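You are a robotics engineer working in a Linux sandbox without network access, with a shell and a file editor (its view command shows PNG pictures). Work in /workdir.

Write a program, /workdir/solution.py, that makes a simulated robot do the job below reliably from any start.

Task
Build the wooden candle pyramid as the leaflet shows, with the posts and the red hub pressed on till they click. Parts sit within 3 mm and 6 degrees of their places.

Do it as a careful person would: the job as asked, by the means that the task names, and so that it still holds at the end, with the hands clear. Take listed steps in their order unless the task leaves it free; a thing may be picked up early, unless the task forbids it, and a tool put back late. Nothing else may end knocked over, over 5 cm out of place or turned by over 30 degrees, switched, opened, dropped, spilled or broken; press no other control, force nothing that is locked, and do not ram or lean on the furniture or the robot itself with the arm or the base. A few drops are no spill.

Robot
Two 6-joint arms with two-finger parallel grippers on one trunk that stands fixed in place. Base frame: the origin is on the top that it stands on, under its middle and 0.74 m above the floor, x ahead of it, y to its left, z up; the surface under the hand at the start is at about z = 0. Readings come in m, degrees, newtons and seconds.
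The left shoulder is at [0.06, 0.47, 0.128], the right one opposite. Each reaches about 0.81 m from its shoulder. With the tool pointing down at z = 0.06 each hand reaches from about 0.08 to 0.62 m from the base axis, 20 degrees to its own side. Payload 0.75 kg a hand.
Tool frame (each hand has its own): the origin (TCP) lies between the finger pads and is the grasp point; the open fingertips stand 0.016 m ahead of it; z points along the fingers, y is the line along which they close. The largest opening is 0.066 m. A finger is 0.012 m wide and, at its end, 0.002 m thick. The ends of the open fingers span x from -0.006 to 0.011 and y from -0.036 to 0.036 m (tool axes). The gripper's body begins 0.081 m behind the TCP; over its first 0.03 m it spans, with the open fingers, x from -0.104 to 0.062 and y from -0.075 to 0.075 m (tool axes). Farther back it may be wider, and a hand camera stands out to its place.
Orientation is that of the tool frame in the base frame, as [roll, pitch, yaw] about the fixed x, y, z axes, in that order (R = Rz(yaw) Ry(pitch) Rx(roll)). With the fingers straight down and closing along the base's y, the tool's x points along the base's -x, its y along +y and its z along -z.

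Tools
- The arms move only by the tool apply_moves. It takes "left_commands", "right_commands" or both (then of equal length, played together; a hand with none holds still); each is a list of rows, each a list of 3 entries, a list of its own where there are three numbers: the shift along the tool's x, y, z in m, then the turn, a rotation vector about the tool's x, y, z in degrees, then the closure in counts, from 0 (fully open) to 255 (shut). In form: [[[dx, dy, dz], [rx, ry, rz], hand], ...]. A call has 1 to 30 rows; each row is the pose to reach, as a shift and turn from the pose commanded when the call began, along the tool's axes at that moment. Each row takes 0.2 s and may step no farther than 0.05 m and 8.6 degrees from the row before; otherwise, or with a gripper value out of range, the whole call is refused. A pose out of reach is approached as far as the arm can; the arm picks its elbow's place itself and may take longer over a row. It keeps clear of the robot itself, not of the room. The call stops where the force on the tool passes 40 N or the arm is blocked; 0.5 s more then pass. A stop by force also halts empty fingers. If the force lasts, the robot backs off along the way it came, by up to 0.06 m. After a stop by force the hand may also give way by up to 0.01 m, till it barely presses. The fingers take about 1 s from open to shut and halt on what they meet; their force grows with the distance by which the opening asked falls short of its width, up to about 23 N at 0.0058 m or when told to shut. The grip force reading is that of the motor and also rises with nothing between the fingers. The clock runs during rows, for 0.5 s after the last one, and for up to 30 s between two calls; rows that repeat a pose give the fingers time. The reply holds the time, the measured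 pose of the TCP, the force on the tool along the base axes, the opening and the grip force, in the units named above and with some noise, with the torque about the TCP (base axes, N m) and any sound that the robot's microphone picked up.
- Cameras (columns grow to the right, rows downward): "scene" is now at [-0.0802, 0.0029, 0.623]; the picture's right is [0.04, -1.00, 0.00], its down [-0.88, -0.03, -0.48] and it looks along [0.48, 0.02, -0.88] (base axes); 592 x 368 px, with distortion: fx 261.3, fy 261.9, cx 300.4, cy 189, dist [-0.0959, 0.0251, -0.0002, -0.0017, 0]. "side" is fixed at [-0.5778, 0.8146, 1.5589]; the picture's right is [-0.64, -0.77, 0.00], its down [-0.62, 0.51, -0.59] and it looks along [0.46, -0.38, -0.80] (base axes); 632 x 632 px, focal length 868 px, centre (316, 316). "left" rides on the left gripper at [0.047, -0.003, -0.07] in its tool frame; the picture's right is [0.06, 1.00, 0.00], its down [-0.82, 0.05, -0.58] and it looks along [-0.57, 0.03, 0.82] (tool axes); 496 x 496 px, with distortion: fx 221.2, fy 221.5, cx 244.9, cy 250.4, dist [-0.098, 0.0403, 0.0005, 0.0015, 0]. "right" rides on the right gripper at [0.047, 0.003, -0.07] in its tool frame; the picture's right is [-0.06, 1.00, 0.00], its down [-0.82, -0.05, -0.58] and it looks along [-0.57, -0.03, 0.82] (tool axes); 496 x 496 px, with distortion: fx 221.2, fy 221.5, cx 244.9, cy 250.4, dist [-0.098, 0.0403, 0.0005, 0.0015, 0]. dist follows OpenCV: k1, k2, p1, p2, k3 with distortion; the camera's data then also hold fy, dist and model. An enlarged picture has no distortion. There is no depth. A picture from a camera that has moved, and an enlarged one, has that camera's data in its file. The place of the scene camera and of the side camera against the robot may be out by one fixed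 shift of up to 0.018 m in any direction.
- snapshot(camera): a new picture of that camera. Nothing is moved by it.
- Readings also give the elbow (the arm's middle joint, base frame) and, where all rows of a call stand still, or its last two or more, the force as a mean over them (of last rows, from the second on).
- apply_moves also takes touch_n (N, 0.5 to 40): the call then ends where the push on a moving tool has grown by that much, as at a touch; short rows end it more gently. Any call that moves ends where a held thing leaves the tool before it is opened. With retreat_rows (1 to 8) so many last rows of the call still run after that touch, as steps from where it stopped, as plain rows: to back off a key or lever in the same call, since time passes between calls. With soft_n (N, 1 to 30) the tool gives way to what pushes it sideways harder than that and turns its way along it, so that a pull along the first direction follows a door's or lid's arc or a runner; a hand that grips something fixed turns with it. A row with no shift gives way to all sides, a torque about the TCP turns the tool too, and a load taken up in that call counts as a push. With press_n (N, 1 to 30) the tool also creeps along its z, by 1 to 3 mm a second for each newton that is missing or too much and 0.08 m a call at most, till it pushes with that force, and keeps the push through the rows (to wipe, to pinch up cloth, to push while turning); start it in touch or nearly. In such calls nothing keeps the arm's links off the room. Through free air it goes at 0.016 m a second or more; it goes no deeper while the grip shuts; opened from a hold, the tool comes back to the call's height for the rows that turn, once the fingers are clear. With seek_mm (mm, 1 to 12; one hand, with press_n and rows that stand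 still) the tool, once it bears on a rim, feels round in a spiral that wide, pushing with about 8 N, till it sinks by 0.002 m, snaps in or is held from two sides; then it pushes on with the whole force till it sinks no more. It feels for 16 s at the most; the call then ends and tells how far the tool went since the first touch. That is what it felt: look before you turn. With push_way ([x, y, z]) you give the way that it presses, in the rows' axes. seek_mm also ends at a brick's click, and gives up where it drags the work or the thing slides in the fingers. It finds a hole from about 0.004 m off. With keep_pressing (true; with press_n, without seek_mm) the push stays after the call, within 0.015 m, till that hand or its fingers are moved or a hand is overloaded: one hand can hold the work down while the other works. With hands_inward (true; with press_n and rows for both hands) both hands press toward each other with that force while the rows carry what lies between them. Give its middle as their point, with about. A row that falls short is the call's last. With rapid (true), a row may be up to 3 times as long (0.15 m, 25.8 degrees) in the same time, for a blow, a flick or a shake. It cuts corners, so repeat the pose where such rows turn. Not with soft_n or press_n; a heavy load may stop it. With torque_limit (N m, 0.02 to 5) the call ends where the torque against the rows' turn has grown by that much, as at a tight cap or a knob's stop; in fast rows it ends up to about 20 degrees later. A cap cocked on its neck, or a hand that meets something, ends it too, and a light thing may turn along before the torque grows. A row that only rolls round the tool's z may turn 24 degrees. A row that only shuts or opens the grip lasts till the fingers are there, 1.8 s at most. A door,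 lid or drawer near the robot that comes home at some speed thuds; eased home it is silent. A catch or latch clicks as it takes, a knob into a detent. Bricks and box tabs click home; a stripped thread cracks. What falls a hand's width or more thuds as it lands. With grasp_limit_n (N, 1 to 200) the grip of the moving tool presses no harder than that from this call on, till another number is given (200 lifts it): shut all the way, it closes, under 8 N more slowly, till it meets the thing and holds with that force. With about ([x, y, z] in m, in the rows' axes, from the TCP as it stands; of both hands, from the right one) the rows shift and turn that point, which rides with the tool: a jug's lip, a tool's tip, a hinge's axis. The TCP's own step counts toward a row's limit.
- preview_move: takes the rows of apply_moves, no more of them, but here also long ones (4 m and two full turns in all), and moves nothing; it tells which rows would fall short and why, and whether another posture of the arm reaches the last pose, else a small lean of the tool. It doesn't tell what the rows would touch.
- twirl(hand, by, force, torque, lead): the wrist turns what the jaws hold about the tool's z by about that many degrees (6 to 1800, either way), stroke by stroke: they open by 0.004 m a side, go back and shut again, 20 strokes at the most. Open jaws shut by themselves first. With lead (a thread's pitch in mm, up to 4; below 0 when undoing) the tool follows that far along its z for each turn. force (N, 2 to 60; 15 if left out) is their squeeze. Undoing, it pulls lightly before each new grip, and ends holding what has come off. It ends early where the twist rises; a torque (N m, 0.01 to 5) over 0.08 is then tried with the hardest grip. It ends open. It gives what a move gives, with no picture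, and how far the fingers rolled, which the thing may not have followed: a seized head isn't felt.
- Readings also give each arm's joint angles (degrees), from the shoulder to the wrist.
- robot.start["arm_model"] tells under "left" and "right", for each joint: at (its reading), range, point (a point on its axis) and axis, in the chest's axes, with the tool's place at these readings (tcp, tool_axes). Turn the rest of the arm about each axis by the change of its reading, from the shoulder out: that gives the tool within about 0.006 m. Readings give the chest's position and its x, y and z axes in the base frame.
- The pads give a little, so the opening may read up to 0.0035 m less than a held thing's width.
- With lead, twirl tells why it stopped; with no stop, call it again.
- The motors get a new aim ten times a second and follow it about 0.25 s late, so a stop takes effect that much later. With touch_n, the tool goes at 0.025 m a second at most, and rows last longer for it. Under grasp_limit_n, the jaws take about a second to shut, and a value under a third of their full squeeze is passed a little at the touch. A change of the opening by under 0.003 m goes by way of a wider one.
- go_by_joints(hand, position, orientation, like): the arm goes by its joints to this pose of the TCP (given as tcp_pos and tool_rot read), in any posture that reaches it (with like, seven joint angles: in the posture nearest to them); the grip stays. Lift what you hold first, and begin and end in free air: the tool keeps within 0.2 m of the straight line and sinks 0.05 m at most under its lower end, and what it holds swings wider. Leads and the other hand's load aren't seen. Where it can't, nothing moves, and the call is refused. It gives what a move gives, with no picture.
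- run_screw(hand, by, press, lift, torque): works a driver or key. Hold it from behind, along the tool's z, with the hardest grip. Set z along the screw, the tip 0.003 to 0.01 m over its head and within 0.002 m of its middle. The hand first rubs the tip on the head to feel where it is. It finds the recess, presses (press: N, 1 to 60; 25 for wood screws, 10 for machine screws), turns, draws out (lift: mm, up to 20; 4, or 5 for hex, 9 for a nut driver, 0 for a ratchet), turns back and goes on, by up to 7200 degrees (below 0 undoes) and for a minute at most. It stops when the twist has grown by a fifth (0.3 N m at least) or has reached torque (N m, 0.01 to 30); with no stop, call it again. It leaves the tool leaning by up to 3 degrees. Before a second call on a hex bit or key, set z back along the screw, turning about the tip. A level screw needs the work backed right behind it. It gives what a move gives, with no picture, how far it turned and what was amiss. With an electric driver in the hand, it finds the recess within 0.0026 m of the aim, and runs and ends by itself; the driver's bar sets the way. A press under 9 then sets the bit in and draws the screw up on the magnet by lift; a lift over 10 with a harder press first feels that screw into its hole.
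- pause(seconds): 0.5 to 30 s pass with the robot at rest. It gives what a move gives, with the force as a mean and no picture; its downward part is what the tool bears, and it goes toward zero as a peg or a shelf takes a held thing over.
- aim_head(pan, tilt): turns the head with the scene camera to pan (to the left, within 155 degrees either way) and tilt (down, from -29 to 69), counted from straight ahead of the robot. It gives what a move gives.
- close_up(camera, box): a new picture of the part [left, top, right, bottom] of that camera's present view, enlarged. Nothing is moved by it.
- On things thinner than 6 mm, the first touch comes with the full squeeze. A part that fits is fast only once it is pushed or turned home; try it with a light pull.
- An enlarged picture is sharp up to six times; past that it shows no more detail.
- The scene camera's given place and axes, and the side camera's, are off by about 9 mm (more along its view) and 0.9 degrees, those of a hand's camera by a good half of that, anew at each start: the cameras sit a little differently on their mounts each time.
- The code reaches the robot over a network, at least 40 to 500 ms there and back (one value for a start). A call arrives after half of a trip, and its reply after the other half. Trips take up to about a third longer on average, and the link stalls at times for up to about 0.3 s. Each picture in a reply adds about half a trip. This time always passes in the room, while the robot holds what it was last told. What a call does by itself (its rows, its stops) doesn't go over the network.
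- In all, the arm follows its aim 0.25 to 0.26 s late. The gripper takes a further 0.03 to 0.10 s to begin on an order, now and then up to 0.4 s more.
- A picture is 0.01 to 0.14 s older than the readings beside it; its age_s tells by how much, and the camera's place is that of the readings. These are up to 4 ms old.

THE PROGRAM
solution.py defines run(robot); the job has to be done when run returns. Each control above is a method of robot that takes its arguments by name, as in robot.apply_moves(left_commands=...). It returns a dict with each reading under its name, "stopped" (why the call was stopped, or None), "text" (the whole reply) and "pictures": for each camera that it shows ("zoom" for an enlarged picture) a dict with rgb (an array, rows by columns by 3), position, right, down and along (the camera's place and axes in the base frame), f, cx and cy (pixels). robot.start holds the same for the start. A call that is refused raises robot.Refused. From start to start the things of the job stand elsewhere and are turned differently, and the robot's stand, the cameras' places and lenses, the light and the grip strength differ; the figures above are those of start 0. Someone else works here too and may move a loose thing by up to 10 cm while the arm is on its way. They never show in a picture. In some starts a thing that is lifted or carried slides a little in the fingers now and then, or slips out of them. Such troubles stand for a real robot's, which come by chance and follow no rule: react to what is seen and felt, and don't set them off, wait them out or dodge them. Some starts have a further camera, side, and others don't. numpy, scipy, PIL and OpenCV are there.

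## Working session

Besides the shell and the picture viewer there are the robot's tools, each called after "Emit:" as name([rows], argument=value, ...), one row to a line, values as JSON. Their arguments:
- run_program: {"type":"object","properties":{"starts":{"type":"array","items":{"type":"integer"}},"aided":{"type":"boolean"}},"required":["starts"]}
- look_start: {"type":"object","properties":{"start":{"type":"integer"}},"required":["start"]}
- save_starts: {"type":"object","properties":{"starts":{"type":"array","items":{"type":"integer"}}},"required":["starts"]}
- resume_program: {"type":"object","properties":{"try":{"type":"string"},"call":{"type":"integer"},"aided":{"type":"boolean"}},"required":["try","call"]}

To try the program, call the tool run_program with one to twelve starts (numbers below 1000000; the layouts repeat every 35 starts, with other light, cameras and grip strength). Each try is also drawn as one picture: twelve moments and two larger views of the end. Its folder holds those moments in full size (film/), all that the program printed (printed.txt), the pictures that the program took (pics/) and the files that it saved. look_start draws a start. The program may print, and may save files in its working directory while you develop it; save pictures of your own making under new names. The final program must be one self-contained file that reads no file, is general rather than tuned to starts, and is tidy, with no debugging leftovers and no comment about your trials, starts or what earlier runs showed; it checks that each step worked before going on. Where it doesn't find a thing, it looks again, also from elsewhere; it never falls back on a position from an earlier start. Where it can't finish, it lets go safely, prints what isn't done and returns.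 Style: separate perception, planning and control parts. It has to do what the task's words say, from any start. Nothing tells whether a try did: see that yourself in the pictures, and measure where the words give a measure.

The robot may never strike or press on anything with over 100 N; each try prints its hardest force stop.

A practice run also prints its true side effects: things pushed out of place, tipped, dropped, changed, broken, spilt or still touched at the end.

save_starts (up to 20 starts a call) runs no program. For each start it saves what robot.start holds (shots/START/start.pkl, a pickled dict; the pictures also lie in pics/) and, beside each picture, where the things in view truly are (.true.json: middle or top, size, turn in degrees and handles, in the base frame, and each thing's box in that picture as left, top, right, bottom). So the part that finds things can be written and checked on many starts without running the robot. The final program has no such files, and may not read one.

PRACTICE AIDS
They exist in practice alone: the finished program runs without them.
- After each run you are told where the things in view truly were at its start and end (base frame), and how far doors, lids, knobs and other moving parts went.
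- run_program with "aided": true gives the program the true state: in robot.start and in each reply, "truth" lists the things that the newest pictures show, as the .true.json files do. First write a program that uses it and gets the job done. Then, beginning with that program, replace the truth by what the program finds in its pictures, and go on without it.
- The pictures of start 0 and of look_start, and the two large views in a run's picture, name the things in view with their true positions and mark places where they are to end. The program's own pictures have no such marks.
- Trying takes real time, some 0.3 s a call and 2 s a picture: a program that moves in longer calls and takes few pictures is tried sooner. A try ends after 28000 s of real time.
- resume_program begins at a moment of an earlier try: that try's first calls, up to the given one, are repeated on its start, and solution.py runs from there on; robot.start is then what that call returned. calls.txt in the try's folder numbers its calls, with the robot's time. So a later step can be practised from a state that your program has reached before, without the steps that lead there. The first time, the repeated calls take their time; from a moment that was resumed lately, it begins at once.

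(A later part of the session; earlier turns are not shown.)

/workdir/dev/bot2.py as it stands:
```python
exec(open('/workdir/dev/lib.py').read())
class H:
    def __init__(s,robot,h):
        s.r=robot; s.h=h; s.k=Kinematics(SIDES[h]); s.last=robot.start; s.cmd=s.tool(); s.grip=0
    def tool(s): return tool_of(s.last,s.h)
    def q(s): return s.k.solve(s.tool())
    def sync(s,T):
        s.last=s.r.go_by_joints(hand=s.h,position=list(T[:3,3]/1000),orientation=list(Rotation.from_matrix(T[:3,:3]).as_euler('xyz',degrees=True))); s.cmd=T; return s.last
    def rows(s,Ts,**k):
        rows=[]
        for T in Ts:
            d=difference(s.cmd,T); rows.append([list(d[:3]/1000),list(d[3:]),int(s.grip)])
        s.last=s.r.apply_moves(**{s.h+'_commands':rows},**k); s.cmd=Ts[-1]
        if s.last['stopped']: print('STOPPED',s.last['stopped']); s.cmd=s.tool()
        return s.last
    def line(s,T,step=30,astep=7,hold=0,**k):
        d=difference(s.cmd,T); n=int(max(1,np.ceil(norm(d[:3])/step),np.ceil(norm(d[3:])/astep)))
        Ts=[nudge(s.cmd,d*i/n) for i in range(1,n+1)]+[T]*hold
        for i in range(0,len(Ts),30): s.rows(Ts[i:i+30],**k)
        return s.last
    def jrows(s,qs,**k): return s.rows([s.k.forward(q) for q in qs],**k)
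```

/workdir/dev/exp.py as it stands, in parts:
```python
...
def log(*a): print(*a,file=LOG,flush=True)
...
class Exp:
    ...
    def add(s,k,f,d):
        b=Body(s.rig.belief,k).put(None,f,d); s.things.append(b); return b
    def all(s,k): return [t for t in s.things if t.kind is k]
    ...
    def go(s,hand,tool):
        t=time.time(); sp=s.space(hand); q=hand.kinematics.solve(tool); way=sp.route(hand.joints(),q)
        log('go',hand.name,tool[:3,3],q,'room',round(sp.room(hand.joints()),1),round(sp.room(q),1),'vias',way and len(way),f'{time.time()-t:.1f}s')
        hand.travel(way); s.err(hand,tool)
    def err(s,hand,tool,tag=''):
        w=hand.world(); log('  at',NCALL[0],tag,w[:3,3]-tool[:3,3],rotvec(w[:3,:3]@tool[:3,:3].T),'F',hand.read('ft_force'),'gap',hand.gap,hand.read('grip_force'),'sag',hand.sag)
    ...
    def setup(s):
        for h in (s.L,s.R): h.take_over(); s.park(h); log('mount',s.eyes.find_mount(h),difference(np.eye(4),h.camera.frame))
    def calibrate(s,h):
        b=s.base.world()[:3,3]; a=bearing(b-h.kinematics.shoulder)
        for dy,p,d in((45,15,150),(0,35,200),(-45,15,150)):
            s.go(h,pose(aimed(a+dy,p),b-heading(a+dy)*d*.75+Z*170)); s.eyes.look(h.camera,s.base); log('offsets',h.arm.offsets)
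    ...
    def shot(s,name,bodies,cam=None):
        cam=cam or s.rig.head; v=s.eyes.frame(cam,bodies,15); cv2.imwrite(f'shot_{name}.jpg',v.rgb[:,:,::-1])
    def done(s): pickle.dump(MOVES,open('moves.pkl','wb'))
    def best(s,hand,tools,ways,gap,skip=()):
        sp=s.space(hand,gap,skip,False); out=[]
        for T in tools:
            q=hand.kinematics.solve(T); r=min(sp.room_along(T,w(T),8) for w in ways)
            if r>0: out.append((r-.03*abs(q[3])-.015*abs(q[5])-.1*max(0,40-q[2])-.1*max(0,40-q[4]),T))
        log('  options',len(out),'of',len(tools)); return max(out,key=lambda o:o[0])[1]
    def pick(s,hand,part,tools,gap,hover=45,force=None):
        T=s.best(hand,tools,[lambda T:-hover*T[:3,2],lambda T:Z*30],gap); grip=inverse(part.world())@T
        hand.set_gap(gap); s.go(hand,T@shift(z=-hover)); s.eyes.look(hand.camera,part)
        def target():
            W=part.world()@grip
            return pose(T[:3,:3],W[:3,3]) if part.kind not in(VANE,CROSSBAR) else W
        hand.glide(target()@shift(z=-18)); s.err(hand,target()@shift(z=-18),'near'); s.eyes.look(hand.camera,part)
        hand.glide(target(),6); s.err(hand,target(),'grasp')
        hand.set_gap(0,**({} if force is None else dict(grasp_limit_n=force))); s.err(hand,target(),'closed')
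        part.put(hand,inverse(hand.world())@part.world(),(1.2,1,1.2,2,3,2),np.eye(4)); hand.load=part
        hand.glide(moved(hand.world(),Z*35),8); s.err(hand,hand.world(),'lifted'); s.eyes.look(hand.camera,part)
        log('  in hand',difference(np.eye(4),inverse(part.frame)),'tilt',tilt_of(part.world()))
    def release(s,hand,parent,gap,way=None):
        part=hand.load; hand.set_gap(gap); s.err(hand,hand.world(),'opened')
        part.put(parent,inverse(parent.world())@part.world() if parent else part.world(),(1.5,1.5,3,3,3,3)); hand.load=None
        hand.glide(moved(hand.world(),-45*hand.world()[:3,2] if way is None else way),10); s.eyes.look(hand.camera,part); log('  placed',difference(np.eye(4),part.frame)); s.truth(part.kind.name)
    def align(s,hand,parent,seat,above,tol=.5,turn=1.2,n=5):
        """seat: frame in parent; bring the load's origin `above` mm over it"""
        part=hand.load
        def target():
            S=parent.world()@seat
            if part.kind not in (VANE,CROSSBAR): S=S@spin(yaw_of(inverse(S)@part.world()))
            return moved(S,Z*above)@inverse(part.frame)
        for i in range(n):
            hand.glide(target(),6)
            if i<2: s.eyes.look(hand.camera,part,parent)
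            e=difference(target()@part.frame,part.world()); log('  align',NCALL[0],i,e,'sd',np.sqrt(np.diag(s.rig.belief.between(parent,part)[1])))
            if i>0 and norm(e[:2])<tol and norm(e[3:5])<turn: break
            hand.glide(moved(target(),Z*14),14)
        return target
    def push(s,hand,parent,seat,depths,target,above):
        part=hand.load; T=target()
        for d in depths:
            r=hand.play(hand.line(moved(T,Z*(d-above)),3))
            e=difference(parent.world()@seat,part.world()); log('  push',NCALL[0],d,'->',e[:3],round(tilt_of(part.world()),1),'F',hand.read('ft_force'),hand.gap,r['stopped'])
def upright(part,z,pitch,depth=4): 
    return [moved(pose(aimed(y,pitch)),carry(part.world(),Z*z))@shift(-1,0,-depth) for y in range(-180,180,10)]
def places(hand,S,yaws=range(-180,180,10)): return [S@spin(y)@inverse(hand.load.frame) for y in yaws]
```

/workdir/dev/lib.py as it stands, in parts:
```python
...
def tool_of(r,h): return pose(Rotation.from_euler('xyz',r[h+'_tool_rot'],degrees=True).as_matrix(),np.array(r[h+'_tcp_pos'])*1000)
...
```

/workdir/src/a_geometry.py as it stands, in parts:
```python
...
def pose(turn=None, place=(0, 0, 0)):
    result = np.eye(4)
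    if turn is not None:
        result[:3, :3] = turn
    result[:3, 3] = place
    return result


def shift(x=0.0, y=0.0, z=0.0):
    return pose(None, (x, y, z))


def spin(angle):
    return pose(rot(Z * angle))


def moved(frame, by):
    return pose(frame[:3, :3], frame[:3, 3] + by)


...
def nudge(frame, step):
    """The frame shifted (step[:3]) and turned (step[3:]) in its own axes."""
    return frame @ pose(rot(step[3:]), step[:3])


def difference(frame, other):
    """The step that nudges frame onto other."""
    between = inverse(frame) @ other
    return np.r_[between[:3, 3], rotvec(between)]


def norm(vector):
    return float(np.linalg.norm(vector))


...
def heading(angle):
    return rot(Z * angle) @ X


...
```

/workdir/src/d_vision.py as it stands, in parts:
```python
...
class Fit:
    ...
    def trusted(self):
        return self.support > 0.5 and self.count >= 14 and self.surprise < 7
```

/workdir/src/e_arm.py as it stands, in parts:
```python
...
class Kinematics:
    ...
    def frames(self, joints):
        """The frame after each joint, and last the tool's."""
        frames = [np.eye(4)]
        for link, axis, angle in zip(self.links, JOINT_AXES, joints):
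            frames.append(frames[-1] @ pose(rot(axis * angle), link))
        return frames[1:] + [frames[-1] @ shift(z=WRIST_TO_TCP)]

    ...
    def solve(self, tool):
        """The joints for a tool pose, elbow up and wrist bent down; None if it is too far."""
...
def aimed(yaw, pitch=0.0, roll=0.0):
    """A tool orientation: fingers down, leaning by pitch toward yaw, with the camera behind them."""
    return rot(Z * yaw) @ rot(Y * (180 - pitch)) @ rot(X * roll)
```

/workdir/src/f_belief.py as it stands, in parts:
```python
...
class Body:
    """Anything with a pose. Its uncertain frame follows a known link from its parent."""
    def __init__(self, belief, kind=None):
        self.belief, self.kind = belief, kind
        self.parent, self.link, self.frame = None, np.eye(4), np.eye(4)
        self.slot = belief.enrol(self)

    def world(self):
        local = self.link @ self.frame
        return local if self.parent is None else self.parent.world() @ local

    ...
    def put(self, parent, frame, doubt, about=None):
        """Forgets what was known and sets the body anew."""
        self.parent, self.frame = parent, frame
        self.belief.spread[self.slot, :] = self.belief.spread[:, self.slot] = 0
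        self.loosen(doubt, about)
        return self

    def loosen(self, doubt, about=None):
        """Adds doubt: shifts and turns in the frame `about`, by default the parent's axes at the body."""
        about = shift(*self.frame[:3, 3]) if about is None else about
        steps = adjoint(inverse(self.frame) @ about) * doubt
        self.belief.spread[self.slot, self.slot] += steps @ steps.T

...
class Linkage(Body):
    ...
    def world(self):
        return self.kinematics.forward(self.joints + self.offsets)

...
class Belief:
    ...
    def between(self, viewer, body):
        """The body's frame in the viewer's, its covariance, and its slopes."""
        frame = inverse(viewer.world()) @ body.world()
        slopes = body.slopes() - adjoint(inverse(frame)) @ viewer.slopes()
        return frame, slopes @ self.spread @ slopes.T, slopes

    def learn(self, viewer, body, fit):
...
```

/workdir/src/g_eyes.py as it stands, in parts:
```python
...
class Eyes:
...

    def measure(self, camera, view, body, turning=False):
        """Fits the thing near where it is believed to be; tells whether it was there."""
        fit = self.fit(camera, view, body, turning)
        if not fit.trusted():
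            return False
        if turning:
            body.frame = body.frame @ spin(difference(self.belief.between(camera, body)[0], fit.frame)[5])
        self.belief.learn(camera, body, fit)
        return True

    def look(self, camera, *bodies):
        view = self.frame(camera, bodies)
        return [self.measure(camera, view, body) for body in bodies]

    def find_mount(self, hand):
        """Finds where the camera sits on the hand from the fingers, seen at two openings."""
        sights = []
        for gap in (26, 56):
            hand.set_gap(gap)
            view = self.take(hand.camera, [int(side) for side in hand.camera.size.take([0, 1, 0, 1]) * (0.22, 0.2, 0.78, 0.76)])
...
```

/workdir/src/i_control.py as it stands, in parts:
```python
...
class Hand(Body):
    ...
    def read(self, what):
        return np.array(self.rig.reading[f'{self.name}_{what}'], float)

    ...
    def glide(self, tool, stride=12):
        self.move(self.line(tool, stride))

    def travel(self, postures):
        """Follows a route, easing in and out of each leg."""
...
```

Emit:
run_program(starts=[0], aided=true)

```text
start 0: the program ran to its end; ended at 138 s after 113 calls; force stops 0; side effects: none; picture: runs/013_start0/film.png
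truly, at the start (base frame, m): pyramid base middle [0.394, -0.011, 0.016], turned -68.0 degrees; turntable middle [0.498, -0.279, 0.076], turned -177.0 degrees; wooden snowman middle [0.282, -0.396, 0.025], turned 106.0 degrees; wooden snowman middle [0.134, 0.05, 0.025], turned 170.0 degrees; wooden snowman middle [0.241, -0.255, 0.025], turned -145.0 degrees; small red candle middle [0.472, -0.178, 0.028], turned -52.0 degrees; small red candle middle [0.179, 0.044, 0.028], turned -81.0 degrees; red crossbar middle [0.255, 0.41, 0.006], turned -165.0 degrees; wooden vane middle [0.266, 0.544, 0.006], turned -34.0 degrees; wooden vane middle [0.145, 0.254, 0.006], turned 170.0 degrees; wooden vane middle [0.369, 0.343, 0.02], turned -180.0 degrees; wooden vane middle [0.266, 0.196, 0.006], turned 114.0 degrees; wooden vane middle [0.503, 0.31, 0.006], turned -126.0 degrees; wooden vane middle [0.494, 0.209, 0.006], turned 152.0 degrees; turned post middle [0.231, -0.109, 0.061], turned -92.0 degrees; turned post middle [0.508, -0.381, 0.061], turned -85.0 degrees
truly, at the end (base frame, m): pyramid base middle [0.394, -0.011, 0.016], turned -68.0 degrees; turntable middle [0.498, -0.279, 0.076], turned -177.0 degrees; wooden snowman middle [0.282, -0.396, 0.025], turned 106.0 degrees; wooden snowman middle [0.134, 0.05, 0.025], turned 170.0 degrees; wooden snowman middle [0.241, -0.255, 0.025], turned -145.0 degrees; small red candle middle [0.472, -0.178, 0.028], turned -52.0 degrees; small red candle middle [0.179, 0.044, 0.028], turned -81.0 degrees; red crossbar middle [0.255, 0.41, 0.006], turned -165.0 degrees; wooden vane middle [0.266, 0.544, 0.006], turned -34.0 degrees; wooden vane middle [0.145, 0.254, 0.006], turned 170.0 degrees; wooden vane middle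 [0.369, 0.343, 0.02], turned -180.0 degrees; wooden vane middle [0.266, 0.196, 0.006], turned 114.0 degrees; wooden vane middle [0.503, 0.31, 0.006], turned -126.0 degrees; wooden vane middle [0.494, 0.209, 0.006], turned 152.0 degrees; turned post middle [0.231, -0.109, 0.061], turned -92.0 degrees; turned post middle [0.508, -0.381, 0.061], turned -85.0 degrees
```

```bash
cd /workdir; head -52 runs/013_start0/log.txt | cut -c1-600; tail -n +53 runs/013_start0/log.txt | cut -c1-95
```

```text
[53.86 21.95 73.97  0.7  54.09 -1.4 ]
pause 4.7 [-0.04  0.55  0.01 -0.18  0.34  0.15] [53.8 22.5 74.   0.6 54.4 -1.4] [0.3924, -0.013, 0.1739] [-179.9, 29.1, -125.1]
pause 6.0 [-0.04  0.53  0.12 -0.18  0.25  0.15] [53.8 22.5 74.1  0.6 54.4 -1.4] [0.3923, -0.0131, 0.1735] [-179.9, 29.1, -125.1]
pause 7.4 [-0.04  0.57  0.13 -0.18  0.19  0.15] [53.8 22.5 74.1  0.6 54.4 -1.4] [0.3924, -0.013, 0.1731] [-179.9, 29.1, -125.1]
pause 8.7 [-0.06  0.64  0.05 -0.11  0.31  0.  ] [53.8 22.5 74.1  0.6 54.4 -1.4] [0.3924, -0.013, 0.1728] [-179.9, 29.0, -125.0]
pause 10.0 [-0.06  0.59  0.19 -0.11  0.22  0.01] [53.8 22.6 74.2  0.6 54.3 -1.4] [0.3922, -0.0132, 0.1725] [-179.9, 29.0, -125.0]
pause 11.3 [-0.05  0.58  0.25 -0.12  0.16  0.02] [53.8 22.6 74.2  0.6 54.3 -1.4] [0.3921, -0.0132, 0.1722] [-179.9, 29.0, -125.0]
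pause 12.6 [-0.04  0.59  0.27 -0.12  0.24  0.03] [53.8 22.6 74.2  0.6 54.3 -1.4] [0.3919, -0.0134, 0.1719] [-179.9, 28.9, -125.0]
pause 14.0 [-0.03  0.59  0.32 -0.13  0.2   0.04] [53.8 22.6 74.2  0.6 54.3 -1.4] [0.3918, -0.0134, 0.1717] [-179.9, 28.9, -125.0]
zoom [-0.03  0.47  0.5  -0.17  0.1   0.11]
zoom [-0.03  0.48  0.51 -0.16  0.1   0.11]
zoom [-0.03  0.49  0.52 -0.17  0.09  0.11]
zoom [-0.03  0.49  0.53 -0.16  0.08  0.11]
dict_keys(['stopped', 'text', '4.91 times; it has an f, cx and cy of its own', 'truth', 'pictures']) 4.91 times; it has an f, cx and cy of its own {'position': array([ 0.35, -0.07,  0.21]), 'right': array([-0.79,  0.62,  0.03]), 'down': array([0.29, 0.33, 0.9 ]), 'along': array([ 0.54,  0.71, -0.44]), 'f': 1085.8, 'cx': 222.8, 'cy': 250.0, 'age_s': 0.039}
j3  0.00 17.1 [-0.03  0.63  0.36 -0.13  0.11  0.04] [53.8 22.6 74.3  0.6 54.3 -1.4] [0.3919, -0.0133, 0.1711] [-179.9, 28.9, -125.0]
j3  0.15 18.4 [-0.03  0.63  0.4  -0.07  0.07  0.09] [53.8 22.6 74.3  0.6 54.3 -1.4] [0.3917, -0.0132, 0.1709] [-180.0, 28.9, -125.1]
j3  0.30 19.6 [-0.02  0.68  0.31 -0.08  0.21  0.11] [53.8 22.6 74.3  0.6 54.3 -1.4] [0.3916, -0.0132, 0.1708] [-180.0, 28.8, -125.1]
j3  0.45 20.8 [-0.02  0.68  0.33 -0.08  0.19  0.11] [53.8 22.6 74.3  0.7 54.3 -1.4] [0.3916, -0.0132, 0.1707] [-180.0, 28.8, -125.1]
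j3  0.60 22.0 [-0.04  0.7   0.3   0.93  0.22 -0.15] [53.8 22.7 74.3  1.6 54.3 -1.6] [0.3895, -0.0116, 0.1707] [179.0, 28.8, -125.5]
j3  0.75 23.2 [-0.04  0.7   0.31  0.93  0.2  -0.15] [53.8 22.7 74.3  1.6 54.3 -1.6] [0.3895, -0.0116, 0.1706] [179.0, 28.8, -125.5]
j3  0.90 24.5 [-0.04  0.71  0.33  0.93  0.18 -0.15] [53.8 22.7 74.3  1.6 54.3 -1.6] [0.3895, -0.0116, 0.1705] [179.0, 28.8, -125.5]
j3  1.05 25.7 [-0.04  0.71  0.36  0.93  0.14 -0.15] [53.8 22.7 74.3  1.6 54.3 -1.6] [0.3895, -0.0116, 0.1703] [179.0, 28.8, -125.5]
j3  1.20 26.9 [-0.04  0.71  0.38  0.93  0.13 -0.15] [53.8 22.7 74.3  1.6 54.3 -1.6] [0.3895, -0.0116, 0.1702] [179.0, 28.8, -125.5]
j3  1.35 28.2 [-0.01  0.74  0.32  0.98  0.25 -0.07] [53.8 22.7 74.3  1.7 54.3 -1.6] [0.3891, -0.0115, 0.1701] [178.9, 28.7, -125.6]
j3  1.50 29.4 [-0.01  0.67  0.44  1.42 -0.09 -0.07] [53.8 22.7 74.3  2.2 54.1 -1.6] [0.3884, -0.0103, 0.1706] [178.4, 29.0, -125.9]
j3  1.50 30.6 [-0.02  0.72  0.36  1.42  0.05 -0.07] [53.8 22.7 74.3  2.2 54.1 -1.6] [0.3884, -0.0104, 0.1705] [178.4, 28.9, -125.9]
j3  1.35 31.9 [-0.02  0.69  0.43  1.42 -0.01 -0.07] [53.8 22.7 74.3  2.2 54.1 -1.6] [0.3883, -0.0105, 0.1703] [178.4, 28.9, -125.9]
j3  1.20 33.1 [-0.03  0.68  0.46  1.49 -0.02 -0.21] [53.8 22.7 74.3  2.2 54.1 -1.6] [0.3882, -0.0105, 0.1702] [178.4, 28.9, -125.8]
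j3  1.05 34.3 [-0.    0.74  0.41  0.97  0.16 -0.06] [53.8 22.7 74.4  1.8 54.3 -1.6] [0.389, -0.0115, 0.1696] [178.9, 28.7, -125.6]
j3  0.90 35.6 [-0.    0.75  0.43  0.97  0.14 -0.06] [53.8 22.7 74.3  1.8 54.3 -1.6] [0.389, -0.0115, 0.1695] [178.9, 28.7, -125.6]
j3  0.75 36.8 [-0.03  0.74  0.45  1.04  0.23 -0.2 ] [53.8 22.7 74.3  1.8 54.4 -1.6] [0.3888, -0.0118, 0.1693] [178.9, 28.6, -125.5]
j3  0.60 38.0 [-0.04  0.75  0.43  1.05  0.24 -0.22] [53.8 22.7 74.3  1.7 54.4 -1.6] [0.3889, -0.0118, 0.1693] [178.9, 28.6, -125.5]
j3  0.45 39.3 [-0.05  0.76  0.41  1.05  0.25 -0.23] [53.8 22.7 74.3  1.7 54.4 -1.6] [0.389, -0.0118, 0.1693] [178.9, 28.6, -125.5]
j3  0.30 40.5 [-0.01  0.78  0.59  0.48 -0.16 -0.13] [53.8 22.8 74.6  1.2 53.9 -1.6] [0.3904, -0.0121, 0.1685] [179.5, 28.8, -125.2]
j3  0.15 41.7 [-0.    0.77  0.63  0.48 -0.19 -0.12] [53.8 22.7 74.6  1.2 53.9 -1.6] [0.3903, -0.0121, 0.1684] [179.5, 28.8, -125.2]
j3  0.00 43.0 [ 0.    0.78  0.64  0.02  0.18 -0.11] [53.8 22.7 74.6  0.8 54.3 -1.6] [0.3906, -0.0138, 0.1676] [180.0, 28.4, -124.9]
j3 -0.15 44.2 [ 0.01  0.79  0.62  0.02  0.19 -0.11] [53.8 22.7 74.6  0.8 54.3 -1.6] [0.3906, -0.0137, 0.1676] [180.0, 28.4, -124.9]
j3 -0.30 45.4 [-0.    0.8   0.57  0.02  0.23 -0.12] [53.8 22.8 74.6  0.8 54.3 -1.6] [0.3907, -0.0137, 0.1678] [180.0, 28.4, -124.9]
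j3 -0.45 46.6 [-0.02  0.82  0.57 -0.52 -0.09 -0.08] [53.8 22.8 74.5  0.2 54.  -1.5] [0.3927, -0.0139, 0.1682] [-179.4, 28.7, -124.6]
j3 -0.60 47.9 [-0.01  0.81  0.6  -0.52 -0.12 -0.07] [53.8 22.8 74.6  0.2 54.  -1.5] [0.3926, -0.0139, 0.1681] [-179.4, 28.7, -124.6]
j3 -0.75 49.1 [-0.02  0.82  0.57 -0.52 -0.09 -0.08] [53.8 22.8 74.6  0.2 54.  -1.5] [0.3927, -0.0139, 0.1682] [-179.4, 28.7, -124.6]
j3 -0.90 50.3 [-0.02  0.81  0.57 -0.58 -0.1  -0.12] [53.8 22.8 74.5  0.1 54.  -1.5] [0.3928, -0.014, 0.1682] [-179.3, 28.7, -124.5]
j3 -1.05 51.6 [-0.03  0.82  0.56 -0.58 -0.09 -0.14] [53.8 22.8 74.5  0.1 54.  -1.6] [0.3929, -0.014, 0.1682] [-179.3, 28.7, -124.5]
j3 -1.20 52.8 [-0.01  0.82  0.42 -1.05  0.53 -0.12] [53.8 22.8 74.5 -0.3 54.6 -1.6] [0.393, -0.0158, 0.1681] [-178.8, 28.2, -124.2]
j3 -1.35 54.0 [-0.01  0.85  0.34 -1.04  0.58 -0.12] [53.8 22.8 74.4 -0.3 54.6 -1.6] [0.3931, -0.0157, 0.1683] [-178.8, 28.2, -124.2]
j3 -1.50 55.3 [-0.02  0.78  0.47 -1.53  0.3  -0.02] [53.8 22.8 74.4 -0.9 54.5 -1.5] [0.3945, -0.0163, 0.1685] [-178.3, 28.4, -124.0]
j3  0.00 56.5 [-0.01  0.79  0.5   0.1   0.21 -0.08] [53.8 22.8 74.4  0.8 54.4 -1.5] [0.3908, -0.0134, 0.1684] [179.9, 28.5, -125.0]
j5  0.00 57.7 [-0.03  0.78  0.54  0.17  0.19 -0.05] [53.8 22.8 74.4  0.8 54.4 -1.5] [0.3907, -0.0134, 0.1683] [179.8, 28.5, -125.1]
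j5  0.15 59.0 [-0.03  0.78  0.55  0.17  0.17 -0.05] [53.9 22.8 74.4  0.8 54.4 -1.5] [0.3907, -0.0134, 0.1682] [179.8, 28.5, -125.1]
j5  0.30 60.2 [-0.03  0.79  0.54  0.23  0.17 -0.17] [53.8 22.8 74.4  0.9 54.4 -1.6] [0.3906, -0.0133, 0.1682] [179.8, 28.5, -125.0]
j5  0.45 61.4 [-0.03  0.8   0.5   0.25 -0.2   0.17] [53.8 22.8 74.4  0.9 53.9 -1.2] [0.3913, -0.0122, 0.169] [179.6, 28.9, -125.4]
j5  0.60 62.6 [-0.03  0.79  0.56  0.25 -0.24  0.16] [53.8 22.8 74.5  0.9 53.9 -1.2] [0.3913, -0.0123, 0.1688] [179.6, 28.9, -125.4]
j5  0.75 63.9 [-0.02  0.82  0.53  0.19 -0.06  0.64] [53.8 22.8 74.5  0.9 54.  -0.7] [0.3911, -0
j5  0.90 65.1 [-0.03  0.84  0.51  0.2  -0.05  0.63] [53.8 22.8 74.5  0.9 54.  -0.7] [0.3912, -0
j5  1.05 66.3 [-0.03  0.81  0.57  0.2  -0.08  0.63] [53.8 22.8 74.5  0.9 54.1 -0.7] [0.3911, -0
j5  1.20 67.6 [-0.03  0.81  0.56  0.2  -0.07  0.63] [53.8 22.8 74.5  0.9 54.1 -0.7] [0.3911, -0
j5  1.35 68.8 [0.02 0.84 0.41 0.12 0.54 1.17] [53.8 22.8 74.4  0.9 54.6 -0.3] [0.3901, -0.0137,
j5  1.50 70.0 [0.02 0.88 0.31 0.11 0.61 1.18] [53.8 22.8 74.3  0.9 54.7 -0.3] [0.3902, -0.0135,
j5  1.50 71.3 [0.01 0.83 0.4  0.12 0.46 1.16] [53.8 22.8 74.3  0.9 54.7 -0.3] [0.3903, -0.0135,
j5  1.35 72.5 [0.01 0.85 0.34 0.12 0.5  1.16] [53.8 22.8 74.3  0.9 54.7 -0.3] [0.3904, -0.0134,
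j5  1.20 73.7 [0.02 0.87 0.3  0.12 0.53 1.17] [53.8 22.8 74.3  0.9 54.7 -0.3] [0.3904, -0.0133,
j5  1.05 74.9 [0.01 0.88 0.28 0.12 0.53 1.16] [53.8 22.9 74.2  0.9 54.7 -0.3] [0.3905, -0.0133,
j5  0.90 76.2 [ 0.03  0.87  0.33 -0.45  0.29  1.24] [53.9 22.9 74.2  0.2 54.5 -0.2] [0.392, -0.
j5  0.75 77.6 [ 0.06  0.92  0.3  -0.04  0.08  0.77] [53.9 22.9 74.3  0.7 54.1 -0.7] [0.3913, -0
j5  0.60 78.8 [0.02 0.91 0.29 0.1  0.3  0.65] [53.9 22.9 74.3  0.7 54.3 -0.7] [0.3909, -0.0127,
j5  0.45 80.1 [0.03 0.93 0.26 0.1  0.31 0.66] [53.9 22.9 74.3  0.7 54.3 -0.7] [0.3909, -0.0126,
j5  0.30 81.3 [ 0.07  0.93  0.24 -0.01  0.33  0.32] [53.9 22.9 74.3  0.8 54.4 -1.2] [0.3908, -0
j5  0.15 82.5 [ 0.07  0.94  0.25 -0.01  0.31  0.32] [53.9 22.9 74.3  0.8 54.4 -1.2] [0.3908, -0
j5  0.00 83.8 [0.03 0.94 0.25 0.14 0.32 0.19] [53.9 22.9 74.3  0.8 54.4 -1.2] [0.3908, -0.0125,
j5 -0.15 85.0 [ 0.03  0.95  0.31  0.12  0.25 -0.32] [53.9 22.9 74.3  0.9 54.4 -1.8] [0.3908, -0
j5 -0.30 86.2 [ 0.03  0.95  0.32  0.12  0.23 -0.32] [53.9 22.9 74.3  0.9 54.4 -1.8] [0.3908, -0
j5 -0.45 87.4 [ 0.03  0.95  0.32  0.12  0.23 -0.32] [53.9 22.9 74.3  0.9 54.4 -1.8] [0.3908, -0
j5 -0.60 88.7 [ 0.01  0.95  0.32  0.19  0.23 -0.47] [53.9 22.9 74.3  0.9 54.4 -1.9] [0.3908, -0
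j5 -0.75 89.9 [ 0.    0.96  0.3   0.2   0.24 -0.48] [53.9 22.9 74.3  0.9 54.4 -1.9] [0.3909, -0
j5 -0.90 91.1 [ 0.    0.97  0.28  0.24  0.26 -1.11] [53.9 22.9 74.3  0.9 54.4 -2.5] [0.3908, -0
j5 -1.05 92.4 [-0.    0.98  0.26  0.25  0.26 -1.13] [53.9 22.9 74.3  0.9 54.4 -2.5] [0.3909, -0
j5 -1.20 93.6 [-0.    0.98  0.26  0.25  0.26 -1.13] [53.9 22.9 74.3  0.9 54.4 -2.5] [0.3909, -0
j5 -1.35 94.8 [-0.01  0.98  0.23  0.35  0.29 -1.72] [53.9 22.9 74.2  1.  54.4 -3.1] [0.3907, -0
j5 -1.50 96.1 [-0.01  0.98  0.22  0.35  0.31 -1.72] [53.9 22.9 74.2  1.  54.4 -3.1] [0.3907, -0
j5  0.00 97.3 [-0.01  0.99  0.21  0.09  0.31 -0.07] [53.9 22.9 74.2  0.8 54.4 -1.5] [0.3913, -0
j4  0.00 98.5 [-0.01  0.99  0.22  0.09  0.29 -0.07] [53.9 22.9 74.2  0.8 54.4 -1.5] [0.3913, -0
j4  0.15 99.8 [-0.01  0.99  0.22  0.09  0.29 -0.07] [53.9 22.9 74.2  0.8 54.4 -1.4] [0.3913, -0
j4  0.30 101.0 [0.02 0.91 0.54 0.02 0.05 0.07] [53.9 22.9 74.5  0.8 54.1 -1.4] [0.391, -0.013, 
j4  0.45 102.2 [0.04 0.91 0.6  0.12 0.39 0.04] [53.9 22.9 74.5  0.8 54.5 -1.4] [0.3898, -0.0137
j4  0.60 103.5 [ 0.06  0.91  0.6  -0.08  0.38  0.09] [53.9 22.9 74.5  0.7 54.5 -1.4] [0.3901, -
j4  0.75 104.7 [ 0.06  0.89  0.61 -0.08  0.39  0.08] [53.9 22.9 74.5  0.7 54.5 -1.4] [0.3901, -
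j4  0.90 105.9 [0.06 0.89 0.61 0.1  0.6  0.07] [53.9 22.9 74.5  0.9 54.7 -1.4] [0.3893, -0.0142
j4  1.05 107.1 [0.03 0.9  0.59 0.12 0.62 0.03] [53.9 22.9 74.5  0.9 54.7 -1.4] [0.3895, -0.0143
j4  1.20 108.4 [-0.01  0.92  0.59  0.24  1.5  -0.06] [53.9 22.9 74.5  0.9 55.7 -1.4] [0.3879, -
j4  1.35 109.6 [-0.01  0.91  0.54  0.23  1.56 -0.06] [53.9 22.9 74.4  0.9 55.7 -1.4] [0.3879, -
j4  1.50 110.8 [0.04 0.92 0.5  0.09 1.58 0.07] [53.9 22.9 74.4  0.9 55.7 -1.4] [0.3879, -0.0164
j4  1.50 112.1 [0.04 0.95 0.44 0.09 1.62 0.06] [53.9 22.9 74.4  0.9 55.7 -1.4] [0.388, -0.0163,
j4  1.35 113.3 [0.04 0.95 0.44 0.09 1.62 0.06] [53.9 22.9 74.4  0.9 55.7 -1.4] [0.388, -0.0163,
j4  1.20 114.5 [0.03 0.92 0.44 0.1  1.55 0.05] [53.9 22.9 74.4  0.9 55.7 -1.4] [0.3882, -0.0162
j4  1.05 115.7 [ 0.03  0.99  0.32 -0.07  0.99  0.06] [53.9 22.9 74.4  0.7 55.1 -1.4] [0.3899, -
j4  0.90 117.0 [ 0.03  0.96  0.4  -0.08  0.94  0.06] [53.9 22.9 74.4  0.7 55.1 -1.4] [0.3898, -
j4  0.75 118.2 [ 0.03  0.95  0.44 -0.07  0.91  0.05] [53.9 22.9 74.4  0.7 55.  -1.4] [0.3898, -
j4  0.60 119.4 [ 0.02  0.97  0.38  0.06  0.85 -0.03] [53.9 22.9 74.4  0.8 54.9 -1.4] [0.3898, -
j4  0.45 120.7 [ 0.02  0.97  0.38  0.06  0.85 -0.03] [53.9 22.9 74.4  0.8 54.9 -1.4] [0.3898, -
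j4  0.30 121.9 [ 0.01  0.93  0.45  0.06  0.72 -0.04] [53.9 22.9 74.4  0.8 54.9 -1.4] [0.3899, -
j4  0.15 123.1 [ 0.02  0.96  0.37 -0.11  0.27 -0.02] [53.9 22.9 74.4  0.5 54.3 -1.4] [0.3913, -
j4  0.00 124.4 [ 0.03  0.95  0.39 -0.12  0.26 -0.01] [53.9 22.9 74.4  0.5 54.3 -1.4] [0.3912, -
j4 -0.15 125.6 [ 0.03  0.99  0.32 -0.11  0.19 -0.01] [53.9 22.9 74.4  0.5 54.2 -1.4] [0.3915, -
j4 -0.30 126.8 [ 0.05  0.9   0.46 -0.06  0.04  0.06] [53.9 22.9 74.4  0.6 54.2 -1.4] [0.3911, -
j4 -0.45 128.1 [ 0.03  0.93  0.39  0.08 -0.01 -0.03] [53.9 22.9 74.4  0.7 54.1 -1.4] [0.3912, -
j4 -0.60 129.3 [ 0.02  0.97  0.35  0.08 -0.02 -0.05] [53.9 22.9 74.3  0.7 54.1 -1.4] [0.3914, -
j4 -0.75 130.5 [ 0.06  0.94  0.39 -0.23 -0.73  0.09] [53.9 22.9 74.3  0.5 53.4 -1.4] [0.393, -0
j4 -0.90 131.8 [ 0.06  0.91  0.45 -0.23 -0.76  0.09] [53.9 22.9 74.4  0.5 53.4 -1.4] [0.3929, -
j4 -1.05 133.0 [ 0.03  0.92  0.42 -0.08 -0.94 -0.03] [53.9 22.9 74.4  0.6 53.2 -1.4] [0.3932, -
j4 -1.20 134.2 [ 0.03  0.92  0.44 -0.08 -0.96 -0.03] [53.9 22.9 74.4  0.6 53.2 -1.4] [0.3932, -
j4 -1.35 135.5 [ 0.02  0.96  0.34 -0.07 -0.9  -0.04] [53.9 22.9 74.4  0.6 53.2 -1.4] [0.3934, -
j4 -1.50 136.7 [ 0.04  0.95  0.34 -0.15 -1.1   0.11] [53.9 22.9 74.4  0.6 53.  -1.4] [0.3937, -
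j4  0.00 137.9 [ 0.03  0.95  0.39  0.15 -0.13  0.01] [53.9 22.9 74.4  0.8 53.9 -1.4] [0.3913, -
```

```bash
cd /workdir; cat > solution.py <<'E'
exec(open('/workdir/dev/bot2.py').read())
def run(robot):
    h,sg='right',-1
    b=H(robot,'left'); b.sync(pose(aimed(0),(300,400,230)))
    a=H(robot,h)
    T=pose(aimed(55,30),(392,-12,180)); r=a.sync(T); q0=a.k.solve(T)
    f=open('log.txt','w')
    def show(tag,r):
        t=tool_of(r,h); q=a.k.solve(t); *fr,_=a.k.frames(q)
        F,M=np.array(r[h+'_ft_force']),np.array(r[h+'_torque'])
        tau=np.array([(g[:3,:3]@ax)@(M+np.cross((t[:3,3]-g[:3,3])/1000,F)) for g,ax in zip(fr,JOINT_AXES)])
        print(tag,q-q0,'tau',-tau,'xyz',t[:3,3]-T[:3,3],file=f)
    e=np.eye(6)[3]
    for x in list(np.arange(0,1.6,.15))+list(np.arange(1.5,-.1,-.15)):
        show(f'j3 {x:5.2f}',a.jrows([q0+x*e]*3))
    rng=np.random.default_rng(0)
    for stride in (30,10,5,2):
        for i in range(6):
            a.line(nudge(moved(T,[0,0,20]),np.r_[rng.normal(0,1,3),rng.normal(0,.4,3)])); show(f'stride {stride:2d}',a.line(T,stride,hold=2))
    for i in range(6):
        a.line(nudge(moved(T,[0,0,20]),np.r_[rng.normal(0,1,3),rng.normal(0,.4,3)])); a.sync(T); show('joints   ',a.rows([T]*2))
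E
```

```text
(no output)
```

Emit:
run_program(starts=[0], aided=true)

```text
start 0: the program ran to its end; ended at 132 s after 90 calls; force stops 0; side effects: none; picture: runs/014_start0/film.png
truly, at the start (base frame, m): pyramid base middle [0.394, -0.011, 0.016], turned -68.0 degrees; turntable middle [0.498, -0.279, 0.076], turned -177.0 degrees; wooden snowman middle [0.282, -0.396, 0.025], turned 106.0 degrees; wooden snowman middle [0.134, 0.05, 0.025], turned 170.0 degrees; wooden snowman middle [0.241, -0.255, 0.025], turned -145.0 degrees; small red candle middle [0.472, -0.178, 0.028], turned -52.0 degrees; small red candle middle [0.179, 0.044, 0.028], turned -81.0 degrees; red crossbar middle [0.255, 0.41, 0.006], turned -165.0 degrees; wooden vane middle [0.266, 0.544, 0.006], turned -34.0 degrees; wooden vane middle [0.145, 0.254, 0.006], turned 170.0 degrees; wooden vane middle [0.369, 0.343, 0.02], turned -180.0 degrees; wooden vane middle [0.266, 0.196, 0.006], turned 114.0 degrees; wooden vane middle [0.503, 0.31, 0.006], turned -126.0 degrees; wooden vane middle [0.494, 0.209, 0.006], turned 152.0 degrees; turned post middle [0.231, -0.109, 0.061], turned -92.0 degrees; turned post middle [0.508, -0.381, 0.061], turned -85.0 degrees
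truly, at the end (base frame, m): pyramid base middle [0.394, -0.011, 0.016], turned -68.0 degrees; turntable middle [0.498, -0.279, 0.076], turned -177.0 degrees; wooden snowman middle [0.282, -0.396, 0.025], turned 106.0 degrees; wooden snowman middle [0.134, 0.05, 0.025], turned 170.0 degrees; wooden snowman middle [0.241, -0.255, 0.025], turned -145.0 degrees; small red candle middle [0.472, -0.178, 0.028], turned -52.0 degrees; small red candle middle [0.179, 0.044, 0.028], turned -81.0 degrees; red crossbar middle [0.255, 0.41, 0.006], turned -165.0 degrees; wooden vane middle [0.266, 0.544, 0.006], turned -34.0 degrees; wooden vane middle [0.145, 0.254, 0.006], turned 170.0 degrees; wooden vane middle [0.369, 0.343, 0.02], turned -180.0 degrees; wooden vane middle [0.266, 0.196, 0.006], turned 114.0 degrees; wooden vane middle [0.503, 0.31, 0.006], turned -126.0 degrees; wooden vane middle [0.494, 0.209, 0.006], turned 152.0 degrees; turned post middle [0.231, -0.109, 0.061], turned -92.0 degrees; turned post middle [0.508, -0.381, 0.061], turned -85.0 degrees
```

```bash
cd /workdir; cat runs/014_start0/log.txt
```

```text
j3  0.00 [-0.08  0.41  0.04 -0.03  0.35  0.2 ] tau [0.03 1.36 0.77 0.03 0.01 0.01] xyz [ 0.2 -1.2 -4.9]
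j3  0.15 [-0.09  0.46  0.02 -0.03  0.42  0.2 ] tau [0.55 1.39 1.1  0.18 0.24 0.01] xyz [ 0.2 -1.3 -5.4]
j3  0.30 [-0.07  0.51  0.04 -0.04  0.35  0.21] tau [-0.18  0.46  0.01  0.02 -0.22  0.06] xyz [ 0.2 -1.1 -5.9]
j3  0.45 [ 0.01  0.53  0.07 -0.03  0.4   0.19] tau [0.04 0.87 0.78 0.03 0.25 0.  ] xyz [-0.6 -0.8 -6.4]
j3  0.60 [-0.03  0.53  0.22  0.18  0.15  0.12] tau [0.09 0.97 0.65 0.07 0.08 0.01] xyz [-0.7 -0.5 -7. ]
j3  0.75 [0.02 0.59 0.15 0.65 0.47 0.24] tau [ 0.3  -0.   -1.49  0.18 -1.03  0.04] xyz [-2.5  0.  -7.6]
j3  0.90 [0.02 0.56 0.23 0.65 0.42 0.24] tau [-0.16 -0.3  -1.79 -0.02 -1.14  0.05] xyz [-2.6 -0.1 -7.8]
j3  1.05 [0.03 0.58 0.2  0.65 0.43 0.25] tau [-0.   -0.76 -1.99  0.03 -1.12  0.  ] xyz [-2.6  0.  -7.8]
j3  1.20 [0.01 0.59 0.18 0.84 0.43 0.22] tau [-0.08  0.38 -0.97 -0.01 -0.78  0.01] xyz [-2.9  0.3 -7.8]
j3  1.35 [0.01 0.66 0.07 0.84 0.58 0.22] tau [0.33 1.25 0.86 0.12 0.14 0.01] xyz [-2.9  0.3 -7.9]
j3  1.50 [0.01 0.67 0.26 1.29 0.09 0.21] tau [0.25 1.36 1.94 0.07 0.86 0.01] xyz [-3.4  1.7 -8.4]
j3  1.50 [0.01 0.65 0.36 1.29 0.   0.21] tau [0.16 1.21 1.83 0.11 0.87 0.04] xyz [-3.5  1.6 -8.8]
j3  1.35 [-0.    0.65  0.47  1.42 -0.11  0.11] tau [-0.2   0.97  1.54 -0.04  0.72  0.01] xyz [-3.7  1.7 -9.4]
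j3  1.20 [-0.04  0.7   0.42  1.32  0.   -0.03] tau [-0.34  0.23 -0.   -0.1  -0.07 -0.01] xyz [-3.2  1.2 -9.7]
j3  1.05 [0.   0.65 0.44 0.85 0.12 0.19] tau [-0.54 -0.07 -0.93 -0.18 -0.58 -0.  ] xyz [-2.8  0.3 -9.6]
j3  0.90 [-0.    0.64  0.48  0.86  0.09  0.18] tau [ 0.07  0.21 -0.04  0.03 -0.07  0.01] xyz [-2.8  0.2 -9.7]
j3  0.75 [-0.    0.64  0.49  0.86  0.08  0.18] tau [-0.06  0.69  0.5   0.    0.14  0.03] xyz [-2.8  0.2 -9.8]
j3  0.60 [-0.    0.7   0.38  0.85  0.23  0.19] tau [ 0.11  0.49  0.09  0.03 -0.08 -0.01] xyz [-2.8  0.2 -9.9]
j3  0.45 [-0.04  0.68  0.48  0.55  0.35  0.07] tau [ 0.01  0.32  0.28 -0.06 -0.01 -0.01] xyz [ -2.3  -1.1 -10.6]
j3  0.30 [-0.04  0.68  0.5   0.55  0.33  0.07] tau [ 0.18  0.19 -0.15 -0.01 -0.26 -0.02] xyz [ -2.3  -1.1 -10.7]
j3  0.15 [-0.04  0.71  0.45  0.56  0.34  0.07] tau [ 0.02 -0.22 -1.01  0.   -0.73 -0.01] xyz [ -2.2  -1.  -10.7]
j3  0.00 [-0.    0.72  0.43 -0.02 -0.05  0.17] tau [-0.22  1.03  2.08 -0.12  1.09 -0.04] xyz [ -0.4  -0.7 -10. ]
stride 30 [ 0.04  0.76  0.4  -0.22 -0.16  0.42] tau [ 0.31  0.99  1.89  0.04  0.95 -0.02] xyz [  0.   -0.4 -10. ]
stride 30 [ 0.03  0.69 -0.2   0.02  0.51 -0.08] tau [0.22 1.16 1.57 0.07 0.65 0.04] xyz [-0.4  0.  -6.3]
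stride 30 [-0.08  0.7  -0.28  0.39  0.49 -0.3 ] tau [0.14 1.61 1.53 0.11 0.48 0.03] xyz [-0.2  0.3 -5.8]
stride 30 [ 0.05  0.72 -0.12  0.13  0.3  -0.13] tau [-0.54  0.97  1.44 -0.09  0.64  0.06] xyz [-0.6  0.6 -6.8]
stride 30 [-0.07  0.73  0.51  0.26 -0.04 -0.23] tau [ 0.16  1.13  2.17 -0.03  1.12 -0.05] xyz [ -0.7  -0.9 -10.7]
stride 30 [ 0.03  0.68 -0.09 -0.11  0.5   0.  ] tau [-0.08  1.21  1.69  0.06  0.73  0.05] xyz [-0.4 -0.5 -7. ]
stride 10 [ 0.16  0.72  0.11 -0.12  0.16  0.2 ] tau [-0.09  1.36  1.65 -0.01  0.65 -0.  ] xyz [-1.2  0.5 -8.2]
stride 10 [ 0.05  0.74 -0.17  0.07  0.53  0.34] tau [0.72 0.87 1.13 0.24 0.43 0.04] xyz [-0.8  0.1 -7. ]
stride 10 [ 0.05  0.76  0.2   0.38  0.15 -0.1 ] tau [-0.13  0.69  1.54 -0.1   0.81 -0.04] xyz [-1.6  0.5 -9.1]
stride 10 [ 0.08  0.71  0.14 -0.14  0.25  0.05] tau [-0.07  1.23  1.94  0.01  0.91  0.02] xyz [-0.7 -0.3 -8.4]
stride 10 [-0.18  0.72 -0.2   0.14  0.49 -0.16] tau [-0.36  1.52  1.96 -0.06  0.85  0.01] xyz [ 1.  -0.9 -6.5]
stride 10 [-0.16  0.74 -0.35  0.12  0.71 -0.3 ] tau [ 0.46  1.6   1.97  0.06  0.8  -0.03] xyz [ 0.8 -0.9 -6.1]
stride  5 [-0.16  0.68 -0.11  0.25  0.53 -0.37] tau [ 0.38  1.42  1.81  0.04  0.73 -0.04] xyz [ 0.3 -1.  -6.9]
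stride  5 [ 0.1   0.69  0.54 -0.21 -0.04  0.2 ] tau [ 0.32  0.87  1.69  0.04  0.92 -0.04] xyz [ -1.1  -0.8 -10.5]
stride  5 [0.12 0.72 0.09 0.09 0.39 0.13] tau [0.1  0.82 1.62 0.05 0.83 0.01] xyz [-1.7  0.1 -8.4]
stride  5 [ 0.06  0.64 -0.11  0.32  0.37  0.04] tau [0.24 0.87 1.14 0.05 0.47 0.  ] xyz [-1.3  0.7 -6.2]
stride  5 [-0.05  0.74 -0.27 -0.24  0.42  0.1 ] tau [0.06 1.92 1.76 0.06 0.56 0.02] xyz [ 1.1 -0.4 -6.2]
stride  5 [-0.16  0.74 -0.28  0.07  0.54 -0.18] tau [-0.02  1.24  1.63 -0.07  0.68 -0.03] xyz [ 1.1 -0.8 -6.3]
stride  2 [ 0.03  0.85 -0.24 -0.05  0.49  0.05] tau [-0.36  1.45  1.94 -0.17  0.85 -0.03] xyz [-0.1  0.2 -7.6]
stride  2 [ 0.11  0.78  0.06 -0.34  0.25  0.28] tau [-0.31  0.23  0.67 -0.03  0.38  0.05] xyz [-0.3 -0.2 -8.6]
stride  2 [-0.11  0.78 -0.14  0.41  0.47 -0.34] tau [-0.27  1.49  1.76 -0.13  0.7  -0.03] xyz [-0.2 -0.2 -7.5]
stride  2 [-0.06  0.84  0.11  0.06  0.36 -0.36] tau [-0.01  0.74  1.14 -0.05  0.53 -0.01] xyz [-0.1 -0.9 -9.6]
stride  2 [ 0.21  0.8   0.36 -0.39  0.14  0.58] tau [ 0.36  1.15  2.04  0.04  1.04 -0.05] xyz [ -1.4  -0.3 -10.6]
stride  2 [ 0.18  0.8   0.   -0.37  0.29  0.54] tau [-0.42  1.26  1.78 -0.09  0.81  0.02] xyz [-0.7  0.2 -8.4]
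joints    [0.08 0.83 0.03 0.18 0.34 0.31] tau [ 0.33  1.05  2.02  0.08  1.05 -0.02] xyz [-1.3  0.4 -9. ]
joints    [ 0.07  0.77  0.2   0.11  0.13 -0.28] tau [ 0.01  1.19  1.89 -0.01  0.93 -0.  ] xyz [-1.1  0.2 -9.2]
joints    [-0.19  0.8   0.16  0.15  0.24 -0.18] tau [ 0.17  1.05  1.77  0.02  0.87 -0.02] xyz [ 0.8 -1.4 -9.4]
joints    [-0.08  0.74  0.12 -0.18  0.34 -0.24] tau [0.37 1.12 1.62 0.15 0.71 0.02] xyz [ 0.5 -1.4 -8.7]
joints    [ 0.11  0.81  0.12 -0.21  0.26  0.21] tau [-0.15  0.88  1.62  0.04  0.81  0.05] xyz [-0.7 -0.2 -9.3]
joints    [0.1  0.75 0.14 0.04 0.21 0.05] tau [-0.46  0.87  0.28 -0.16  0.01 -0.02] xyz [-1.2  0.2 -8.7]
```

```bash
cd /workdir
python - <<'E'
p='src/g_eyes.py'; s=open(p).read()
old=s[s.index("    def measure(self"):s.index("    def look(self")]
new='''    def measure(self, camera, view, body, turning=False):
        """Fits the thing near where it is believed to be, or may have slid; tells whether it was there."""
        fit = self.fit(camera, view, body, turning)
        if fit.support < 0.72 and body.play is not None:
            firm = self.belief.spread.copy()
            body.loosen(*body.play)
            loose = self.fit(camera, view, body, turning)
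            if loose.trusted() and loose.support > fit.support + 0.1:
                fit = loose
            else:
                self.belief.spread = firm
        if not fit.trusted():
            return False
        if turning:
            body.frame = body.frame @ spin(difference(self.belief.between(camera, body)[0], fit.frame)[5])
        self.belief.learn(camera, body, fit)
        return True

'''
s=s.replace(old,new); open(p,'w').write(s)
p='src/f_belief.py'; s=open(p).read()
s=s.replace("self.parent, self.link, self.frame = None, np.eye(4), np.eye(4)\n","self.parent, self.link, self.frame, self.play = None, np.eye(4), np.eye(4), None\n")
open(p,'w').write(s)
p='dev/exp.py'; s=open(p).read()
s=s.replace("hand.load=part\n","hand.load=part; part.play=((3,1,3,2,7,2),np.eye(4))\n")
s=s.replace("hand.load=None\n","hand.load=None; part.play=((3,3,5,5,5,8),None)\n")
s=s.replace("hand.travel(way); s.err(hand,tool)","hand.travel(way); s.err(hand,tool)\n        if hand.load: hand.load.loosen((.3,.1,.3,.2,.6,.2),np.eye(4))")
s=s.replace("b=Body(s.rig.belief,k).put(None,f,d); s.things","b=Body(s.rig.belief,k).put(None,f,d); b.play=((8,8,.1,.05,.05,8),None); s.things")
s=s.replace("            hand.glide(target(),6)\n","            hand.glide(target(),30)\n").replace("hand.glide(moved(target(),Z*14),14)","hand.glide(moved(target(),Z*14),30)")
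s+='''
def _names(): return {id(v):k for k,v in globals().items() if isinstance(v,(type,Kind,Solid)) and not k.startswith('_')}
def save(obj,robot,tag):
    names=_names()
    class P(pickle.Pickler):
        def persistent_id(s,o): return 'robot' if o is robot else names.get(id(o))
    with open(f'ck_{NCALL[0]}.pkl','wb') as f: P(f).dump((obj,NCALL[0],NFIT[0]))
    log('CHECKPOINT',tag,NCALL[0])
def load(robot,path):
    class U(pickle.Unpickler):
        def persistent_load(s,n): return robot if n=='robot' else globals()[n]
    obj,NCALL[0],NFIT[0]=U(open('/workdir/runs/'+path,'rb')).load(); return obj
def fit_round(e,hand,part,z,depth,gap,parent,seat,above,depths,pitch=30):
    log('=====',part.kind.name)
    e.pick(hand,part,upright(part,z,pitch,depth),gap); S=parent.world()@seat
    T=e.best(hand,[T for T in places(hand,S)],[lambda T:Z*50,lambda T:-45*T[:3,2]],gap)
    e.go(hand,moved(T,Z*(above+25))); e.eyes.look(hand.camera,part,parent)
    tg=e.align(hand,parent,seat,above,tol=.8,n=3)
    e.push(hand,parent,seat,depths,tg,above); e.eyes.look(hand.camera,part,parent); log('  seated',difference(parent.world()@seat,part.world())); e.shot(f'{NCALL[0]}',[part])
    e.release(hand,parent,gap)
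'''
open(p,'w').write(s)
E
cat > solution.py <<'E'
exec(open('/workdir/dev/exp.py').read())
def run(robot):
    e=Exp(robot,[(LEAFLET,shift(578,172)),(RACK,shift(418,305)),(HUB,shift(372,-495))]); R=e.R
    try:
        e.setup(); e.calibrate(R); e.eyes.look(e.rig.head,e.base)
        t=e.all(TURNTABLE)[0]
        fit_round(e,R,t,50,4,40,e.base,shift(z=WASHER_TOP),17,(3,-2)); save(e,robot,'turntable')
        pegs=sorted([shift(*(heading(a)*PEG_RING+Z*DISC_TOP)) for a in PEG_BEARINGS],key=lambda p:-norm((t.world()@p)[:3,3]-R.kinematics.shoulder))
        for m,p in zip(e.all(SNOWMAN),pegs):
            fit_round(e,R,m,15,9,38,t,p,13,(3,-2)); save(e,robot,'snowman')
    finally: e.done()
E
```

```text
(no output)
```

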